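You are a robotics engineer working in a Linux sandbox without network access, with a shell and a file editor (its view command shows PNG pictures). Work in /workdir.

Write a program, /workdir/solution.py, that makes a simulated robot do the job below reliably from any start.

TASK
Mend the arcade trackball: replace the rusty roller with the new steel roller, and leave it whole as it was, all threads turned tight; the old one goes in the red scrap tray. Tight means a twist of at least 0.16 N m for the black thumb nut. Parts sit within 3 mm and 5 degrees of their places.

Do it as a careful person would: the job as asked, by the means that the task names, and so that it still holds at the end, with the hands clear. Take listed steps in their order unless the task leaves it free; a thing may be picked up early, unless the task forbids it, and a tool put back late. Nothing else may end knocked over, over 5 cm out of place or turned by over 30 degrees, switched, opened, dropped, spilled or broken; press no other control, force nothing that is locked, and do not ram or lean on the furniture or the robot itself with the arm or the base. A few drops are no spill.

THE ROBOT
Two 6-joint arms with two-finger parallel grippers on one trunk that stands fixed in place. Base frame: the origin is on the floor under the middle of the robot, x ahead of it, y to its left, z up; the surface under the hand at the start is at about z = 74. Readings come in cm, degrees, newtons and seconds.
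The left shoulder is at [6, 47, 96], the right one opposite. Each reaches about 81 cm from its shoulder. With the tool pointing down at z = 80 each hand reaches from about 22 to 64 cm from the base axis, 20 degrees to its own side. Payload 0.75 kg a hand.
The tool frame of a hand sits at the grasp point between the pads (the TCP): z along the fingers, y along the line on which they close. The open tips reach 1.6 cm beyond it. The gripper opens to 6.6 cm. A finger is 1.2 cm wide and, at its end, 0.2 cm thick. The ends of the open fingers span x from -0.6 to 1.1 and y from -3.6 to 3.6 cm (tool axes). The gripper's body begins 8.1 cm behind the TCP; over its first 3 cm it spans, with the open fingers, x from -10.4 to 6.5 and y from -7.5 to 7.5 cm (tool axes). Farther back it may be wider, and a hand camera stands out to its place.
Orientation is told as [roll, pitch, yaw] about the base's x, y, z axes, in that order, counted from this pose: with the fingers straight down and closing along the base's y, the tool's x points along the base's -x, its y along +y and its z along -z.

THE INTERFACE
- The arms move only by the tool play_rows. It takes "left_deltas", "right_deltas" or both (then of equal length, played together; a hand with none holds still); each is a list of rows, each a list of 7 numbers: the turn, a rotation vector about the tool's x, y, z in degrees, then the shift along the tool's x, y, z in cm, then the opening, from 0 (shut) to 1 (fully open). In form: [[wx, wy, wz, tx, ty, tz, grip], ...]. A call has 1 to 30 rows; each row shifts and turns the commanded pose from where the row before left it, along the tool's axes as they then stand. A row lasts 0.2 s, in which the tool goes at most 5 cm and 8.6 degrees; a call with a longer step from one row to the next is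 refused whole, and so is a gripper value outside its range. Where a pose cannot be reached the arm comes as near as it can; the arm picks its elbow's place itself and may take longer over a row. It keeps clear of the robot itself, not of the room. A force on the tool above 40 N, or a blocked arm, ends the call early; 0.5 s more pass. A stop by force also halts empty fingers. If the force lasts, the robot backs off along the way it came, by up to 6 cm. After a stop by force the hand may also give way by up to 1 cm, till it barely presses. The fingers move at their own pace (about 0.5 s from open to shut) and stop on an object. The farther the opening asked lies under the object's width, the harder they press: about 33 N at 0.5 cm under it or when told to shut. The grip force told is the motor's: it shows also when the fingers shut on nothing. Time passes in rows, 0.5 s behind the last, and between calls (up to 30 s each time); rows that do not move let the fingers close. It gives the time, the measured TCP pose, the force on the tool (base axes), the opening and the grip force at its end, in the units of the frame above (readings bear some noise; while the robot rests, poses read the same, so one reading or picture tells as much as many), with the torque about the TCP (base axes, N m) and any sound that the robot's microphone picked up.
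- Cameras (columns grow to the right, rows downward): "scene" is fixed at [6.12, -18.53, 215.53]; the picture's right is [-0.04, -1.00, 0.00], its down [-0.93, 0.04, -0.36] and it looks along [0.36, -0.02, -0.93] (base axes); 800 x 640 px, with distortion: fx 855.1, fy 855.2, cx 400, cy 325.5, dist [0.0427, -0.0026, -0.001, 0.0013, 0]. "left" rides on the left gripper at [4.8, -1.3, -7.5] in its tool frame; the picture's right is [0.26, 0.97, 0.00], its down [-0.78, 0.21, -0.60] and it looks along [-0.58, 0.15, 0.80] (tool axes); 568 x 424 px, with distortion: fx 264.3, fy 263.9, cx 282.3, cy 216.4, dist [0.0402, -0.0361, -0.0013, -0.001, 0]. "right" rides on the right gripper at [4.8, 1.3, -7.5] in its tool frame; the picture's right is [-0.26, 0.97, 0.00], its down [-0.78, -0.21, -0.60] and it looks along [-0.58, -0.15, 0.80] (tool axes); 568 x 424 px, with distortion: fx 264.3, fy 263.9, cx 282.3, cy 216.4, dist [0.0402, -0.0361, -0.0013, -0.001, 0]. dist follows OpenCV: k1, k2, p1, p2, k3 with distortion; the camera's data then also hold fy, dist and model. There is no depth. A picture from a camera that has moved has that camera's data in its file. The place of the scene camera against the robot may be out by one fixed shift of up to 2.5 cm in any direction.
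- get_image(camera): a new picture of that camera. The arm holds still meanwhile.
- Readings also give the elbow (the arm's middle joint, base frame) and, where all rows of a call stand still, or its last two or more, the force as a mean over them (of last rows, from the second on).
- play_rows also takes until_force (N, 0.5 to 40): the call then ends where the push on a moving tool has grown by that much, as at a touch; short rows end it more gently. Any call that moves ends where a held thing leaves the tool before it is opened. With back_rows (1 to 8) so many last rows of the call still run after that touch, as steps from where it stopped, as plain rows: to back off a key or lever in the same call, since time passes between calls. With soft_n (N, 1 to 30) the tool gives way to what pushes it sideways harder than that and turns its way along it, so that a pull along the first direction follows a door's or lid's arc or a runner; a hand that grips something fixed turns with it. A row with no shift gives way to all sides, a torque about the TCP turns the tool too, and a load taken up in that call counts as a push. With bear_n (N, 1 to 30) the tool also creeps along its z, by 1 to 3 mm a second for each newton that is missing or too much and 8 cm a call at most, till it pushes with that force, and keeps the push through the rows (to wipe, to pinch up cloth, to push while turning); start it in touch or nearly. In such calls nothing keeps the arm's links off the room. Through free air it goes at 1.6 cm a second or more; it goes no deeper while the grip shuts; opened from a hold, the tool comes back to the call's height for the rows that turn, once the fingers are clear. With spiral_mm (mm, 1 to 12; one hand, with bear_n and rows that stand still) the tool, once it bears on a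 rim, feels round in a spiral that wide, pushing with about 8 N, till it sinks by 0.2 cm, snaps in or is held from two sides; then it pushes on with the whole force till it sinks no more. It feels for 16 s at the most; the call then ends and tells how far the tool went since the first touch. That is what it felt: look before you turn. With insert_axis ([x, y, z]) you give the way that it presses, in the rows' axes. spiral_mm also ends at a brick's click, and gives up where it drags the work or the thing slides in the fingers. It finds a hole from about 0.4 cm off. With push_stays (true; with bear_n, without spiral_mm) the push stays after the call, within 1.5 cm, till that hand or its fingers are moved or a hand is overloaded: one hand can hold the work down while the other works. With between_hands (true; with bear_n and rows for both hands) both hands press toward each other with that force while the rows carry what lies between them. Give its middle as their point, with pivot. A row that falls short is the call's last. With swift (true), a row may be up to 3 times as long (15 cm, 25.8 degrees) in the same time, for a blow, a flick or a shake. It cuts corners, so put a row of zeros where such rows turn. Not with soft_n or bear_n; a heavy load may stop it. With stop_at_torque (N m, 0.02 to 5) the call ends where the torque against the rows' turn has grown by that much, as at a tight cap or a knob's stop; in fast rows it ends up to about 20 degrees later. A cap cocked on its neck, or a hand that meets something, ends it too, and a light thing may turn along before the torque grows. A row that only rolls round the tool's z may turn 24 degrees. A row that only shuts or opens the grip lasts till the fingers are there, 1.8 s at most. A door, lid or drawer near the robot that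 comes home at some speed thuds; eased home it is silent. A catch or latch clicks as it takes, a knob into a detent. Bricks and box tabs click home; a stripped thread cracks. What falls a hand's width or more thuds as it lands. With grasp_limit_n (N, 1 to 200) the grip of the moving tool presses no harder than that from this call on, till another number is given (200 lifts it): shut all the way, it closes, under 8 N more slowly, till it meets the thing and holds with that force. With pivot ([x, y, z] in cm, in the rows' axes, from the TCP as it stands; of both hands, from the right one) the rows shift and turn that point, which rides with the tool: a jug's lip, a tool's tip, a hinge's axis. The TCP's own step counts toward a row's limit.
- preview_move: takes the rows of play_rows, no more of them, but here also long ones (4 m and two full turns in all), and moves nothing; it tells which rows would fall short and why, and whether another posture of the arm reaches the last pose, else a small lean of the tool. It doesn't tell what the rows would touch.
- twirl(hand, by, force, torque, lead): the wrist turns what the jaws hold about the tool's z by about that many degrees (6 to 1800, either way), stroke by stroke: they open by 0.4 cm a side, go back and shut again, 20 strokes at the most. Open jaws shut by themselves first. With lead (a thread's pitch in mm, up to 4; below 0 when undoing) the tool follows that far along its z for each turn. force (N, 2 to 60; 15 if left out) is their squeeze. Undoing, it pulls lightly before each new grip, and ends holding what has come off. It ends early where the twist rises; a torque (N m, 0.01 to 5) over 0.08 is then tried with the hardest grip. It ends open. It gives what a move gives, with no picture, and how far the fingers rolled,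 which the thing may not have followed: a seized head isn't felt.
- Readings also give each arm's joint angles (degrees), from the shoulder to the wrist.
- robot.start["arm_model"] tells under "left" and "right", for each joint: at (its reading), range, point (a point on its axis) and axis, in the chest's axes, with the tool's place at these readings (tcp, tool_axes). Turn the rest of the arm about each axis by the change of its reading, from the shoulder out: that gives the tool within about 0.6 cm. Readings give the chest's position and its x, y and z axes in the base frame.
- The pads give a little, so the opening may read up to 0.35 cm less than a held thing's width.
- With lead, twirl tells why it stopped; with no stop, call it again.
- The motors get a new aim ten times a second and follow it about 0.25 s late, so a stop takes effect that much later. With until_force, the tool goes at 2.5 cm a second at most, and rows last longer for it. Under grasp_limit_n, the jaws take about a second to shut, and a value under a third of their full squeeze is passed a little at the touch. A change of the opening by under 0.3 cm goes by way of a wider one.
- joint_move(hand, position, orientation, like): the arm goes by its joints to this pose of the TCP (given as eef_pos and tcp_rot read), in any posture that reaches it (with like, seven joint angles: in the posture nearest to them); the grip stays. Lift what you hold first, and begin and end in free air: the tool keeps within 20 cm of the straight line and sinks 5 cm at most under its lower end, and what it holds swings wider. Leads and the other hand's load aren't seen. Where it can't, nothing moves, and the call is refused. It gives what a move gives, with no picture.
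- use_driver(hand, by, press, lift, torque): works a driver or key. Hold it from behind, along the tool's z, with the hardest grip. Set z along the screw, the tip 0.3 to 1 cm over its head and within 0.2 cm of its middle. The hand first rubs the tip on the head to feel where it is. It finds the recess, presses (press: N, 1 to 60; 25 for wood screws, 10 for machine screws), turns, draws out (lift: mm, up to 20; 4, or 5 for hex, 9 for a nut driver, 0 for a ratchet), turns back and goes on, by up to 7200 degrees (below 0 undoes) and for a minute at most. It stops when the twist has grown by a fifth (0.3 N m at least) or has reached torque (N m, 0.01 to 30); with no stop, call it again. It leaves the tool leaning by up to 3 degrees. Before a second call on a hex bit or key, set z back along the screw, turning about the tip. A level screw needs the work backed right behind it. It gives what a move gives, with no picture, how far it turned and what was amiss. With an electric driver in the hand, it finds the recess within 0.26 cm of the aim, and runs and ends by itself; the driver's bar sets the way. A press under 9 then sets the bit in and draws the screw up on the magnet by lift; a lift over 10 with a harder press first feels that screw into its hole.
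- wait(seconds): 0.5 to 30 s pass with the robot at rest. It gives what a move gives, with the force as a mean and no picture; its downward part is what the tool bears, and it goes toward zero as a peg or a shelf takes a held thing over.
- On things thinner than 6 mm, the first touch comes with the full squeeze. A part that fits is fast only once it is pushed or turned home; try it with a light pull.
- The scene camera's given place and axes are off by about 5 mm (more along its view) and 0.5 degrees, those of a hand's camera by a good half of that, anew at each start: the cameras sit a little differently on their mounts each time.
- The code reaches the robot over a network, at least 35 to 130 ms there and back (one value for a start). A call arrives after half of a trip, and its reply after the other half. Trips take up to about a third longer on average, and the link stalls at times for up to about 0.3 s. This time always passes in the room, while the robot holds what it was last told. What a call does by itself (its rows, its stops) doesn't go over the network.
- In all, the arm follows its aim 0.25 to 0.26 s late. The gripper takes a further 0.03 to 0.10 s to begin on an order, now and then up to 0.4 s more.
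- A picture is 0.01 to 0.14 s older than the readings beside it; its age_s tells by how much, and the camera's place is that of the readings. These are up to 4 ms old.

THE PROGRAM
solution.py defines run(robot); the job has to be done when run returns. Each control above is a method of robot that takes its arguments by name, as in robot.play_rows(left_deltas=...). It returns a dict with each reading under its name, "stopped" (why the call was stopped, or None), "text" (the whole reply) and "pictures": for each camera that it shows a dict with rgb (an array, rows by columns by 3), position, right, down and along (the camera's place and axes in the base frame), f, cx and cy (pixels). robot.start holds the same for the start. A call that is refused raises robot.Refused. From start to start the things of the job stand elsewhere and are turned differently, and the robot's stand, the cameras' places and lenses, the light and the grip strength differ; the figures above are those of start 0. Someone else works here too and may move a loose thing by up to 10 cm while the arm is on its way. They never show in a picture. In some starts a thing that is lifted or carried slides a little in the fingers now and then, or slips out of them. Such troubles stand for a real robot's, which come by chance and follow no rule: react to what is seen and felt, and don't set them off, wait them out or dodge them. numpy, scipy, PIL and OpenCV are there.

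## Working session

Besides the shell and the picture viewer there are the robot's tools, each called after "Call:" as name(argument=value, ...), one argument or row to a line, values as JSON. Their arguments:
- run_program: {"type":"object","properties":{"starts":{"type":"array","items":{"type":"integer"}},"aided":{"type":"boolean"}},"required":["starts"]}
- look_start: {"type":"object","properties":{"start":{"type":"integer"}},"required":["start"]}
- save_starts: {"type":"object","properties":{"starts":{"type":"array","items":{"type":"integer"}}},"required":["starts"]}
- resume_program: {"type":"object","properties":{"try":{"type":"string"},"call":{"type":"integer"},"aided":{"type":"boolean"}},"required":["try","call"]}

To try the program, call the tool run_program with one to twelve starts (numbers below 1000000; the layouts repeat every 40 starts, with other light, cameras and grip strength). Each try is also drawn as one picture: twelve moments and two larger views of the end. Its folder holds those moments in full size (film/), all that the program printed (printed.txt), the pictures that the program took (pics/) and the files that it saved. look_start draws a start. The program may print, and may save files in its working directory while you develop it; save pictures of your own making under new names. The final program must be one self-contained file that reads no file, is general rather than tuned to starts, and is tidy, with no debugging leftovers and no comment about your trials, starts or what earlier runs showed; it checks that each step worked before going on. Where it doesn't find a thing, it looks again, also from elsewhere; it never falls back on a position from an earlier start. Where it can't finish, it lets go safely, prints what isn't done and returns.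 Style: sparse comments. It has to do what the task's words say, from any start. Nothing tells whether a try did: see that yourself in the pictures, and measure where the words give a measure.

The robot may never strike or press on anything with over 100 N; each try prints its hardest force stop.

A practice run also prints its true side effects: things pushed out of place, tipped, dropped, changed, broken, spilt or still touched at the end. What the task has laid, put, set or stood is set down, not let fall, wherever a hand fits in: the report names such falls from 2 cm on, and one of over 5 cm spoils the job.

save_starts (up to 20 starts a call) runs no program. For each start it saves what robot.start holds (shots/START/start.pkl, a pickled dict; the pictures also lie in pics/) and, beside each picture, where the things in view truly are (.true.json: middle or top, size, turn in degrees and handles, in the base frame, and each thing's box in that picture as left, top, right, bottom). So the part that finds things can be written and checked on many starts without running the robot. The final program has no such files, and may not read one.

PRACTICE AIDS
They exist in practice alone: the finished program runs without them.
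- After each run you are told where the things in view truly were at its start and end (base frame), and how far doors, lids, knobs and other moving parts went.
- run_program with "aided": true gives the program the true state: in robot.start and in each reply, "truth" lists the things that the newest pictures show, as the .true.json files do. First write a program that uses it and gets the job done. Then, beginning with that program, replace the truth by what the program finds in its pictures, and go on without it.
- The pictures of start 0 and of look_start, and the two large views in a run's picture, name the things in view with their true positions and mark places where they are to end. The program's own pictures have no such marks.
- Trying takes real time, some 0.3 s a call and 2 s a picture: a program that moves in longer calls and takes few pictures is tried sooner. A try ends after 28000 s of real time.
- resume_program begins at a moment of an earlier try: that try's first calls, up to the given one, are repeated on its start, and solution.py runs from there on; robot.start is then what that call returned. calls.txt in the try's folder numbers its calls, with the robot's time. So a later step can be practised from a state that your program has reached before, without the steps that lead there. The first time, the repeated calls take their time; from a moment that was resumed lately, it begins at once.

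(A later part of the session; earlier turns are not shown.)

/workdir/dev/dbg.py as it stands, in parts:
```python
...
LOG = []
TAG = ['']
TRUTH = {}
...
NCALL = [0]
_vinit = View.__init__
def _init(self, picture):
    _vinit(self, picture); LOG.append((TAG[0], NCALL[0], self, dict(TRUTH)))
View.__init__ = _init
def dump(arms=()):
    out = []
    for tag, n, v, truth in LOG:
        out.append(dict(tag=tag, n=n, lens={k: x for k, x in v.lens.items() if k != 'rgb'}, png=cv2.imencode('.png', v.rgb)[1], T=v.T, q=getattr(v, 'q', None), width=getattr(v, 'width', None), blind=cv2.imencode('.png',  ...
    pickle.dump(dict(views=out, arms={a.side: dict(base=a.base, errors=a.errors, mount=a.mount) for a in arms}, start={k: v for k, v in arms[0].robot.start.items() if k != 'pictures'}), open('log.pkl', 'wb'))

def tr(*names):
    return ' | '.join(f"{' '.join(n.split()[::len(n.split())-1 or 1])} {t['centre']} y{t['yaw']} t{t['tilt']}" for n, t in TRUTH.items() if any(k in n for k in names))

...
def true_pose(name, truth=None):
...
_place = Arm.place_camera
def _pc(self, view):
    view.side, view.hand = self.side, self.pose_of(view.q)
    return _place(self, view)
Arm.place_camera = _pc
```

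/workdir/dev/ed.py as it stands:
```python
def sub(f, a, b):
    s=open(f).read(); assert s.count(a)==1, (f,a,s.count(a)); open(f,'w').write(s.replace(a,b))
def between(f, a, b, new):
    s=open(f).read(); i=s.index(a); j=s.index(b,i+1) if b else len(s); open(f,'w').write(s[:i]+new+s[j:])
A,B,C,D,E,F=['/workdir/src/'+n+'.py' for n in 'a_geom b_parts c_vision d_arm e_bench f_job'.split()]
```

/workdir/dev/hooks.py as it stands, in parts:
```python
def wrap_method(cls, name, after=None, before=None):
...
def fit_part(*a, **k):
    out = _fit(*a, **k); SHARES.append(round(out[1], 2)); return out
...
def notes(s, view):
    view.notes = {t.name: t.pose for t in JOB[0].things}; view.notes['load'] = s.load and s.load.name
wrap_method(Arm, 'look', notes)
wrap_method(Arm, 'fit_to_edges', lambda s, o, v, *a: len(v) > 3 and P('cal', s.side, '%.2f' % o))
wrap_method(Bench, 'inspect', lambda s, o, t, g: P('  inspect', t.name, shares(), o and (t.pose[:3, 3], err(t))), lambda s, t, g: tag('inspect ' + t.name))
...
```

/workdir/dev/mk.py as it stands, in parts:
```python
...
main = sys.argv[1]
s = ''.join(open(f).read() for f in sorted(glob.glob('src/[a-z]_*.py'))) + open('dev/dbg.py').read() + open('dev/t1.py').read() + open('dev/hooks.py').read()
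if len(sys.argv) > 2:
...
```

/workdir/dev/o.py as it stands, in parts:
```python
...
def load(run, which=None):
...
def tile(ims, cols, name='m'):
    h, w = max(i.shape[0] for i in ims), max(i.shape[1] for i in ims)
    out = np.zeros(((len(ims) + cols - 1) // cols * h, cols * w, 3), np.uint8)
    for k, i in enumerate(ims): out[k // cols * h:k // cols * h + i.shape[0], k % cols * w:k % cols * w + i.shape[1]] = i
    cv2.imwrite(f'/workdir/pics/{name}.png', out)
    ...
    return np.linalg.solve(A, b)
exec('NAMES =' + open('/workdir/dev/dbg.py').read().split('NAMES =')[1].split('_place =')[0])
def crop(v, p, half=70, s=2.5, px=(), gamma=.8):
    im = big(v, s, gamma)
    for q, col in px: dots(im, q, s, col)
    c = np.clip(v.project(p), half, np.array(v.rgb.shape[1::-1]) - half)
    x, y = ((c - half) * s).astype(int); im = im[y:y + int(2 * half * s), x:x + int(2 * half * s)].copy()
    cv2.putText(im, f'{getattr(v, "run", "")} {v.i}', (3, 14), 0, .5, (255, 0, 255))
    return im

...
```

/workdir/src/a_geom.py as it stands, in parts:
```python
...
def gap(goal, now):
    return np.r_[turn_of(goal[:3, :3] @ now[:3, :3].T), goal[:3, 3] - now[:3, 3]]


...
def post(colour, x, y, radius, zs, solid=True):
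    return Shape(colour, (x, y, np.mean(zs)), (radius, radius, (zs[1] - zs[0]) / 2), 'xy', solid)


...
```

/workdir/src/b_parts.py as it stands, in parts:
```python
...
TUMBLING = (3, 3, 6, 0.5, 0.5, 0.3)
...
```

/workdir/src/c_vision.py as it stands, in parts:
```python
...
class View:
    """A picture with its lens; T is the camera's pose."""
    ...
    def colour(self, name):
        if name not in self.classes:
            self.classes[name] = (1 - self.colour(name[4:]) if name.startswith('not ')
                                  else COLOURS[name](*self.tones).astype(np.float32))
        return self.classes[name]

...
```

```bash
cd /workdir && ps -eo pid,user,rss,etime,cmd --sort=-rss | head -6 | cut -c1-150; python3 - <<'E'
exec(open('dev/o.py').read())
v=load('030_start6',[5])[0]
for c in ('ground','dark','steel','not steel','not dark','red','not red','blue','black','cream','orange'): v.colour(c)
print('MB per view',(v.rgb.nbytes+v.smooth.nbytes+sum(t.nbytes for t in v.tones)+sum(c.nbytes for c in v.classes.values()))/1e6,[t.dtype for t in v.tones])
E
for s in 5 0 37; do echo == $s; grep -v 'track \|^Done\|cal \|choose' runs/031_start$s/printed.txt | cut -c1-170 | sed -n '8,$p'; done
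```

```text
  PID USER       RSS     ELAPSED CMD
    1 root     13324    03:57:24 /process_api --firecracker-init --addr 0.0.0.0:2024 --max-ws-buffer-size 32768 --block-local-connections --log-vsock-
13612 agent     4164       00:00 ps -eo pid,user,rss,etime,cmd --sort=-rss
  443 agent     3604    03:57:19 bash /dev/fd/3
13614 agent     3408       00:00 cut -c1-150
MB per view 17.099072 [dtype('float32'), dtype('float32'), dtype('float32')]
== 5
348   twist -2 -4 2 1 2 -3 turns 5.45 Fz 4.0 nut[0.05 0.1  0.49] y60 t0 cover[0.   0.05 0.  ]
386   twist -7 2 turns 5.81 Fz 10.6 nut[0.05 0.1  0.59] y-178 t1 cover[0.   0.05 0.  ]
393   pull True gap 1.84->2.32 share 0.98 0.90 z 9.65->10.16 F 8->-1 nut[0.05 0.   1.09] y-177 t1 cover[0.   0.05 0.  ]
396     hold thumb nut 0.93 [-0.    9.66 -0.01 -0.38 -0.03  0.33] err[ 0.31  0.18 -0.23] t9/1
407     hold thumb nut 0.92 [-0.03  0.45  0.01 -0.    0.    0.02] err[ 0.42  0.14 -0.14] t0/10
418   release thumb nut w2.39 F[-5.6, -4.3, 2.8] tz-0.06 [  4.97 -10.98   0.65]
429   inspect thumb nut 0.69 0.25 0.69 0.42 0.13 0.10 0.43 0.43 (array([  4.62, -11.16,   0.76]), 'err[-0.08 -0.06  0.06] t4/0')
448   picked cover w0.92 F[-0.4, 0.5, -3.4] tz0.01 lean 0 roll -43
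452     hold cover 0.84 [-0.27 -0.14  0.02 -0.03  0.04 -0.04] err[-0.03 -0.04  0.11] y0 t1/1
461     hold cover 0.90 [ 0.09  0.07 -0.02  0.   -0.    0.  ] err[-0.08 -0.09  0.08] y0 t1/1
470   release cover w0.92 F[4.6, 0.6, 4.4] tz-0.04 [  9.14 -29.97   2.74]
481   inspect cover 0.93 0.93 0.93 0.93 0.90 0.90 (array([  9.18, -29.96,   2.74]), 'err[ 0.03 -0.06  0.03] y-0 t0/0')
498   picked ball w5.59 F[-0.3, -0.4, -5.3] tz-0.01 lean 4 roll 4
501     hold ball 0.96 [-0.01 -0.37  0.01 -0.01 -0.01  0.01] err[-0.09 -0.07  0.01] t1/1
509     hold ball 0.97 [ 0.01  0.01 -0.01 -0.    0.   -0.01] err[-0.07 -0.03  0.01] t0/2
516   release ball w5.59 F[-2.4, -1.6, -0.2] tz0.01 [  8.98 -18.47   3.24]
527   inspect ball 1.00 1.00 1.00 1.00 0.08 0.03 0.02 0.02 (array([  9.  , -18.55,   3.09]), 'err[-0.   -0.05 -0.01] t0/1')
536   inspect housing 0.85 0.85 0.86 0.84 0.77 0.59 0.07 0.05 (array([0.08, 0.02, 0.  ]), 'err[-0.07  0.02  0.  ] y0 t0/0')
558   picked rusty roller w1.28 F[1.3, 0.0, -4.0] tz-0.04 lean 0 roll 44
561     hold rusty roller 0.77 [ 0.02 -0.53  0.23  0.06  0.01 -0.22] err[-0.07 -0.06  0.21] y0 t5/8
567     hold rusty roller 0.73 [ 0.02 -0.3  -0.05  0.02  0.03 -0.16] err[-0.15  0.    0.42] y0 t5/8
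575   release rusty roller w1.28 F[2.5, 3.5, 15.1] tz-0.04 [-10.89   4.13   0.4 ]
587   inspect rusty roller 0.75 0.48 0.75 0.71 0.40 0.23 (array([-10.73,   4.24,   0.06]), 'err[ 0.08  0.14 -0.01] y-0 t5/9')
607   picked rusty roller w1.28 F[1.7, -2.2, -2.5] tz-0.03 lean 1 roll 148
610     hold rusty roller 0.62 [-0.03 -0.14 -0.16  0.07  0.04 -0.2 ] err[-0.13  0.08  0.11] y0 t6/11
621     hold rusty roller 0.67 [ 0.01  0.05  0.08 -0.01  0.04  0.03] err[-0.23  0.1   0.18] y0 t4/10
632   release rusty roller w1.28 F[-0.1, 0.0, 8.7] tz0.06 [ 1.29 31.08  1.44]
643   inspect rusty roller 0.60 0.63 0.61 0.70 0.35 0.33 (array([ 1.29, 31.07,  1.28]), 'err[-0.21  0.07  0.01] y-1 t5/9')
653   inspect housing 0.83 0.83 0.83 0.86 0.73 0.73 0.09 0.05 (array([0.08, 0.02, 0.  ]), 'err[-0.07  0.02  0.  ] y0 t0/0')
670   picked new roller w1.28 F[3.7, 1.1, -4.1] tz-0.03 lean 8 roll -4
673     hold new roller 0.72 [ 0.   -0.11  0.24 -0.01 -0.01 -0.06] err[ 0.   -0.06  0.04] y-0 t1/3
684     hold new roller 0.69 [ 0.   -0.02 -0.09 -0.01 -0.04  0.11] err[ 0.03  0.02 -0.06] y-0 t1/4
694   release new roller w1.28 F[-2.1, -1.6, 1.6] tz0.0 [-2.41 -1.55  2.3 ]
705   inspect new roller 0.63 0.61 0.37 0.34 0.35 0.27 0.27 0.25 (array([-2.44, -1.55,  2.3 ]), 'err[-0.04 -0.05 -0.  ] y0 t-1/5')
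714   inspect housing 0.87 0.87 0.87 0.87 0.79 0.25 0.15 0.15 (array([0.07, 0.  , 0.  ]), 'err[-0.08  0.    0.  ] y0 t0/0')
731   picked ball w5.59 F[3.7, 1.2, -4.6] tz0.02 lean 4 roll 5
734     hold ball 0.81 [-0.01 -0.16  0.04 -0.05  0.03 -0.  ] err[-0.02 -0.04 -0.05] t1/1
== 0
315   twist -3 -2 -3 -1 -2 turns 5.83 Fz 0.2 nut[0.05 0.   0.59] y-179 t2 cover[0.   0.05 0.1 ]
321   pull True gap 1.35->1.75 share 0.86 0.82 z 9.18->9.60 F 1->-1 nut[0.15 0.   0.99] y-179 t1 cover[0.   0.05 0.1 ]
324     hold thumb nut 1.00 [-0.03  7.13  0.02 -0.42 -0.1   0.42] err[ 0.39 -0.02 -0.3 ] t7/2
332     hold thumb nut 1.00 [-0.03 -0.1   0.01 -0.02 -0.    0.03] err[ 0.39  0.01 -0.28] t0/8
339   release thumb nut w2.38 F[-1.8, -0.2, 1.6] tz-0.01 [  5.99 -10.97   0.8 ]
350   inspect thumb nut 0.74 0.23 0.73 0.29 0.08 0.08 0.47 0.23 (array([  5.63, -10.98,   0.69]), 'err[ 0.03 -0.08 -0.01] t5/0')
365   picked cover w0.9 F[3.2, 2.3, -2.9] tz0.03 lean 0 roll -32
368     hold cover 0.91 [-0.09  0.14  0.01  0.02 -0.03  0.03] err[-0.   -0.07 -0.01] y0 t0/0
372     hold cover 0.92 [-0.    0.07  0.02  0.   -0.   -0.  ] err[-0.01 -0.07  0.  ] y-0 t0/0
376   release cover w0.9 F[0.2, 1.2, 1.2] tz0.0 [-16.97  -0.     2.01]
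387   inspect cover 0.68 0.68 0.68 0.68 0.64 0.38 (array([-16.96,   0.01,   1.89]), 'err[-0.01  0.01 -0.02] y0 t0/0')
399   picked ball w5.57 F[3.0, 2.1, -4.1] tz0.01 lean 0 roll 3
402     hold ball 0.97 [-0.    0.19 -0.    0.02  0.    0.02] err[0.02 0.01 0.1 ] t0/1
408     hold ball 0.97 [-0.    0.25  0.01  0.   -0.    0.  ] err[ 0.   -0.03  0.05] t0/1
413   release ball w5.57 F[3.0, 0.2, 3.4] tz0.02 [  8.96 -18.59   3.19]
424   inspect ball 1.00 1.00 1.00 1.00 0.05 0.04 0.02 0.02 (array([  9.01, -18.51,   3.06]), 'err[ 0.01 -0.01 -0.04] t0/3')
433   inspect housing 0.81 0.81 0.81 0.39 0.06 0.06 0.13 0.12 (array([0.11, 0.03, 0.  ]), 'err[-0.04 -0.07  0.  ] y0 t0/0')
445   picked rusty roller w1.25 F[-1.5, 0.0, -3.3] tz-0.01 lean 0 roll 54
448     hold rusty roller 0.93 [-0.   -0.86  0.17  0.03  0.02 -0.37] err[-0.14 -0.05  0.34] y-0 t4/5
459     hold rusty roller 0.87 [ 0.01 -0.37 -0.1   0.02  0.03 -0.12] err[-0.09 -0.07  0.49] y0 t4/6
472   release rusty roller w1.28 F[4.7, 7.7, 12.8] tz-0.07 [-13.89  14.23   0.5 ]
484   inspect rusty roller 0.79 0.53 0.75 0.47 0.25 0.12 0.46 0.38 (array([-13.8 ,  14.21,   0.01]), 'err[-0.    0.01 -0.07] y-1 t6/9')
501   picked rusty roller w1.28 F[3.5, -4.7, -2.8] tz0.02 lean 1 roll 146
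504     hold rusty roller 0.65 [-0.02 -0.91 -0.13  0.09 -0.04 -0.24] err[-0.06  0.08  0.05] y0 t5/10
512     hold rusty roller 0.61 [ 0.02  0.4   0.12  0.01  0.02 -0.04] err[-0.04  0.05  0.1 ] y0 t5/9
515   release rusty roller w1.28 F[-3.5, 2.8, 2.5] tz0.03 [ 1.35 31.11  1.42]
526   inspect rusty roller 0.65 0.63 0.66 0.61 (array([ 1.42, 31.12,  1.21]), 'err[ 0.02  0.12 -0.06] y0 t6/9')
536   inspect housing 0.84 0.84 0.84 0.40 0.05 0.05 0.07 0.06 (array([0.11, 0.02, 0.  ]), 'err[-0.04 -0.08  0.  ] y0 t0/0')
553   picked new roller w1.28 F[1.7, 0.7, -3.4] tz-0.03 lean 2 roll 111
556     hold new roller 0.80 [-0.05 -0.99 -0.35  0.02  0.04 -0.32] err[-0.05 -0.08  0.29] y-0 t-0/8
566     hold new roller 0.76 [-0.01 -0.12 -0.31 -0.    0.01  0.05] err[-0.11  0.01  0.26] y0 t0/3
575   release new roller w1.28 F[-2.6, -1.8, 9.9] tz0.06 [-2.42 -1.51  2.55]
586   inspect new roller 0.59 0.60 0.34 0.31 0.28 0.30 0.36 0.36 (array([-2.39, -1.46,  2.27]), 'err[ 0.01  0.04 -0.03] y-1 t-0/7')
595   inspect housing 0.83 0.83 0.83 0.40 0.77 0.46 0.07 0.06 (array([0.11, 0.01, 0.  ]), 'err[-0.04 -0.09  0.  ] y0 t0/0')
614   picked ball w5.57 F[-0.5, -0.4, -4.3] tz0.0 lean 0 roll 4
617     hold ball 0.80 [ 0.04  0.04 -0.03 -0.05  0.04  0.02] err[ 0.02 -0.04 -0.03] t1/4
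628     hold ball 0.95 [ 0.01  0.36 -0.02  0.03  0.01 -0.07] err[-0.02 -0.04  0.11] t1/4
635   release ball w5.57 F[-0.6, -0.5, 3.7] tz0.01 [0.14 0.1  4.87]
646   inspect ball 0.98 0.99 0.98 0.56 0.14 0.07 0.12 0.12 (array([0.08, 0.04, 4.74]), 'err[-0.02 -0.06 -0.06] t0/4')
655   inspect housing 0.82 0.82 0.82 0.38 0.05 0.05 0.06 0.04 (array([0.11, 0.03, 0.  ]), 'err[-0.04 -0.07  0.  ] y0 t0/0')
672   picked cover w0.9 F[-0.5, -0.7, -4.6] tz0.0 lean 1 roll -45
675     hold cover 0.93 [-0.03  0.13  0.18 -0.    0.03 -0.03] err[-0.04  0.   -0.02] y-0 t1/1
686     hold cover 0.96 [ 0.12  0.06  0.06 -0.    0.    0.01] err[-0.05 -0.03  0.01] y0 t1/1
692   release cover w0.9 F[1.4, 0.9, 4.2] tz-0.04 [0.03 0.01 6.52]
== 37
320   twist -2 -3 0 -4 -5 0 turns 5.42 Fz 0.7 nut[0.05 0.08 0.49] y36 t0 cover[-1.    0.05 -0.19]
345   twist -2 1 turns 5.78 Fz 0.6 nut[0.05 0.08 0.59] y165 t0 cover[-1.    0.05 -0.19]
353   pull True gap 1.55->2.17 share 0.95 0.85 z 9.36->9.98 F 0->-1 nut[0.15 0.09 1.29] y165 t0 cover[-1.    0.05 -0.19]
356     hold thumb nut 0.94 [-0.02  9.08  0.01 -0.36 -0.06  0.43] err[ 0.45  0.18 -0.2 ] t8/1
361     hold thumb nut 0.97 [-0.01 -0.99  0.01 -0.03 -0.    0.07] err[ 0.49  0.27 -0.28] t0/9
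365   release thumb nut w2.48 F[1.1, 0.4, 1.7] tz-0.01 [  5.01 -10.98   0.84]
376   inspect thumb nut 0.66 0.17 0.65 0.38 0.11 0.08 0.46 0.49 (array([  4.62, -11.2 ,   0.7 ]), 'err[ 0.02 -0.1   0.  ] t4/0')
390   picked cover w0.92 F[-0.3, 0.0, -2.9] tz0.01 lean 0 roll -44
394     hold cover 0.85 [-0.29 -0.29  0.05 -0.01 -0.01 -0.02] err[-0.01 -0.01  0.06] y0 t1/1
402     hold cover 0.82 [ 0.05  0.01  0.02 -0.   -0.    0.  ] err[ 0.03 -0.01  0.1 ] y-0 t1/1
414   release cover w0.92 F[-7.1, -3.7, 32.1] tz0.08 [  9.24 -30.05   3.18]
  ! 415 ['stopped in row 1 (right hand): the force on the tool passed its limit at 40 N (the readings are from after the stop); the commanded pose is now the measured one
Trying again, because the right arm stopped short: stopped in row 1 (right hand): the force on the tool passed its limit at 40 N (the readings are from after the stop); t
426   inspect cover 0.93 0.92 0.93 0.93 0.88 0.88 (array([  9.07, -29.99,   2.77]), 'err[0.02 0.01 0.06] y-0 t0/0')
446   picked cover w0.92 F[1.3, 0.3, -3.6] tz0.01 lean 0 roll -10
449     hold cover 0.79 [-0.37 -0.18 -0.05 -0.04 -0.    0.  ] err[ 0.02 -0.02  0.01] y0 t1/0
452     hold cover 0.79 [ 0.02 -0.1  -0.04  0.   -0.    0.01] err[0.02 0.01 0.04] y0 t0/1
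458   release cover w0.92 F[4.1, -0.2, 5.6] tz-0.06 [  9.14 -30.     2.77]
469   inspect cover 0.94 0.94 0.94 0.94 0.90 0.90 (array([  9.18, -29.98,   2.77]), 'err[0.03 0.   0.06] y-0 t0/0')
493   picked ball w5.59 F[1.9, 2.7, -3.2] tz0.0 lean 4 roll 2
496     hold ball 0.96 [-0.01  1.01 -0.01  0.04 -0.03  0.03] err[-0.03 -0.04 -0.02] t1/1
507     hold ball 0.96 [ 0.01  0.81  0.    0.    0.   -0.01] err[ 0.01  0.01 -0.01] t1/1
514   release ball w5.59 F[-4.5, -1.6, 0.3] tz0.05 [  9.02 -18.5    3.3 ]
525   inspect ball 1.00 1.00 1.00 1.00 0.02 0.02 0.05 0.03 (array([  9.  , -18.52,   3.12]), 'err[ 0.   -0.02  0.02] t1/3')
534   inspect housing 0.82 0.82 0.82 0.81 0.73 0.49 0.31 0.31 (array([ 0.11, -0.12, -0.  ]), 'err[-0.04 -0.03 -0.  ] y-0 t0/0')
550   picked rusty roller w1.29 F[1.2, 1.1, -3.6] tz-0.01 lean 0 roll 41
553     hold rusty roller 0.74 [ 0.01 -0.45 -0.03 -0.   -0.04 -0.11] err[-0.02  0.06  0.07] y0 t5/10
562     hold rusty roller 0.67 [ 0.02  0.22  0.05 -0.   -0.01  0.03] err[ 0.04  0.01 -0.07] y-0 t6/10
566   release rusty roller w1.29 F[-3.3, -6.4, 0.6] tz0.0 [-17.99   3.95   0.1 ]
577   inspect rusty roller 0.65 0.64 0.65 0.65 0.36 0.30 (array([-17.99,   3.95,   0.04]), 'err[ 0.11  0.05 -0.03] y-0 t5/9')
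594   picked rusty roller w1.29 F[0.7, -0.7, -3.7] tz0.02 lean 1 roll 152
598     hold rusty roller 0.62 [-0.01  0.42 -0.07 -0.03  0.03 -0.2 ] err[-0.02  0.08  0.16] y0 t6/11
604     hold rusty roller 0.67 [ 0.   -0.13  0.04  0.01  0.02 -0.06] err[0.05 0.02 0.28] y0 t5/10
610   release rusty roller w1.29 F[2.9, -2.9, 12.3] tz0.0 [ 1.59 30.95  1.5 ]
621   inspect rusty roller 0.64 0.65 0.63 0.66 0.41 0.19 (array([ 1.52, 31.02,  1.31]), 'err[-0.09  0.12  0.04] y-0 t5/9')
631   inspect housing 0.79 0.79 0.79 0.79 0.29 0.29 0.69 0.70 (array([ 0.1 , -0.11, -0.  ]), 'err[-0.05 -0.03 -0.  ] y-0 t0/0')
646   picked new roller w1.29 F[-0.3, -1.0, -3.6] tz0.02 lean 1 roll 129
649     hold new roller 0.69 [-0.04 -1.38 -0.34 -0.02 -0.01 -0.12] err[0.03 0.03 0.09] y0 t-2/26
660     hold new roller 0.69 [ 0.04  0.69  0.37  0.    0.   -0.01] err[0.04 0.06 0.14] y-1 t1/26
666   release new roller w1.29 F[-4.2, -5.9, 0.5] tz0.05 [-2.41 -1.58  2.48]
677   inspect new roller 0.64 0.60 0.29 0.29 0.26 0.25 0.21 0.16 (array([-2.44, -1.57,  2.33]), 'err[0.05 0.03 0.03] y-0 t-1/25')
686   inspect housing 0.81 0.81 0.81 0.52 0.73 0.36 0.30 0.31 (array([ 0.11, -0.1 , -0.  ]), 'err[-0.05 -0.02 -0.  ] y-0 t0/0')
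704   picked ball w5.59 F[2.1, 1.1, -4.6] tz0.02 lean 3 roll 3
707     hold ball 0.79 [ 0.01  0.06 -0.03 -0.01 -0.    0.05] err[-0.    0.02 -0.05] t1/3
713     hold ball 0.83 [-0.04  2.04 -0.01 -0.08 -0.03  0.04] err[ 0.11  0.07 -0.01] t2/3
721   release ball w5.59 F[-3.8, -4.3, -0.4] tz0.04 [ 0.08 -0.08  4.92]
```

```bash
cd /workdir && python3 - <<'E'
exec(open('dev/ed.py').read())
between('dev/dbg.py','def _init(','def tr(','''def _init(self, picture):
    _vinit(self, picture)
    self.rec = dict(tag=TAG[0], n=NCALL[0], lens={k: x for k, x in picture.items() if k != 'rgb'}, png=cv2.imencode('.png', self.rgb)[1], T=self.T, q=None, width=None, blind=cv2.imencode('.png', self.blind)[1], truth=dict(TRUTH))
    LOG.append(self.rec)
View.__init__ = _init
def dump(arms=(), extra=None):
    pickle.dump(dict(views=LOG, extra=extra, arms={a.side: dict(base=a.base, errors=a.errors, mount=a.mount) for a in arms}, start={k: v for k, v in arms[0].robot.start.items() if k != 'pictures'}), open('log.pkl', 'wb'))

''')
sub('dev/dbg.py',"""    return _place(self, view)
""","""    _place(self, view)
    view.rec.update(T=view.T, q=view.q, width=view.width, side=view.side, hand=view.hand, blind=cv2.imencode('.png', view.blind)[1])
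    return view
""")
sub('dev/hooks.py',"view.notes = {t.name","view.rec['notes'] = view.notes = {t.name")
sub('dev/hooks.py',"wrap_method(Arm, 'look', notes)","wrap_method(Arm, 'look', notes)\nwrap_method(Bench, 'scene', lambda s, v: (v.rec.update(T=v.T), notes(s.right, v)))")
E
cat > /tmp/a.py <<'E'
exec(open('dev/o.py').read())
V=load('030_start6',lambda i,d:'nut' in d['tag'] and d['n']>340)
print([(v.n,v.tag) for v in V])
I=V[-3:]; T=true_pose('thumb nut',I[0].truth)
for col in ('dark','black'):
  for r,z0,z1 in ((1.27,-.7,.7),(1.23,-.7,.7),(1.23,-.7,.5),(1.23,-.45,.7),(1.25,-.3,.7),(1.25,-.4,.65)):
    S=[post(col,0,0,r,(z0,z1))]
    P,sh=fit_part(I,S,T,TUMBLING); print(col,r,z0,z1,'%.2f'%sh,gap(P,T))
tile([crop(v,v.notes['thumb nut'][:3,3],45,5,gamma=.5) for v in V]+[crop(v,(5.6,0,7.2),45,5,gamma=.5) for v in load('030_start6',(4,5,7,33,35))],5)
E
python3 /tmp/a.py
```

```text
[(343, 'hover thumb nut'), (354, 'hover thumb nut'), (366, 'inspect thumb nut'), (369, 'inspect thumb nut'), (372, 'inspect thumb nut')]
dark 1.27 -0.7 0.7 0.70 [-2.59  0.04 -3.5  -0.01 -0.07 -0.01]
dark 1.23 -0.7 0.7 0.65 [-1.02  1.49  0.92 -0.01 -0.04  0.08]
dark 1.23 -0.7 0.5 0.62 [ 1.4   1.91  3.1  -0.02 -0.02  0.29]
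dark 1.23 -0.45 0.7 0.63 [ 1.56  1.06  5.48 -0.04 -0.01  0.11]
dark 1.25 -0.3 0.7 0.64 [ 1.74  2.16  1.25 -0.03 -0.02  0.04]
dark 1.25 -0.4 0.65 0.64 [ 2.17  2.78 -2.93 -0.03 -0.02  0.07]
black 1.27 -0.7 0.7 0.74 [-2.51  0.14 -3.2  -0.02 -0.06  0.02]
black 1.23 -0.7 0.7 0.72 [-1.08  0.77  1.89 -0.02 -0.03  0.09]
black 1.23 -0.7 0.5 0.68 [ 1.11  0.88  4.23 -0.02 -0.02  0.29]
black 1.23 -0.45 0.7 0.68 [ 0.88  0.67  5.23 -0.03 -0.02  0.09]
black 1.25 -0.3 0.7 0.67 [ 1.82  1.06  3.04 -0.03 -0.02  0.04]
black 1.25 -0.4 0.65 0.69 [ 2.17  1.34  1.39 -0.04 -0.02  0.1 ]
```

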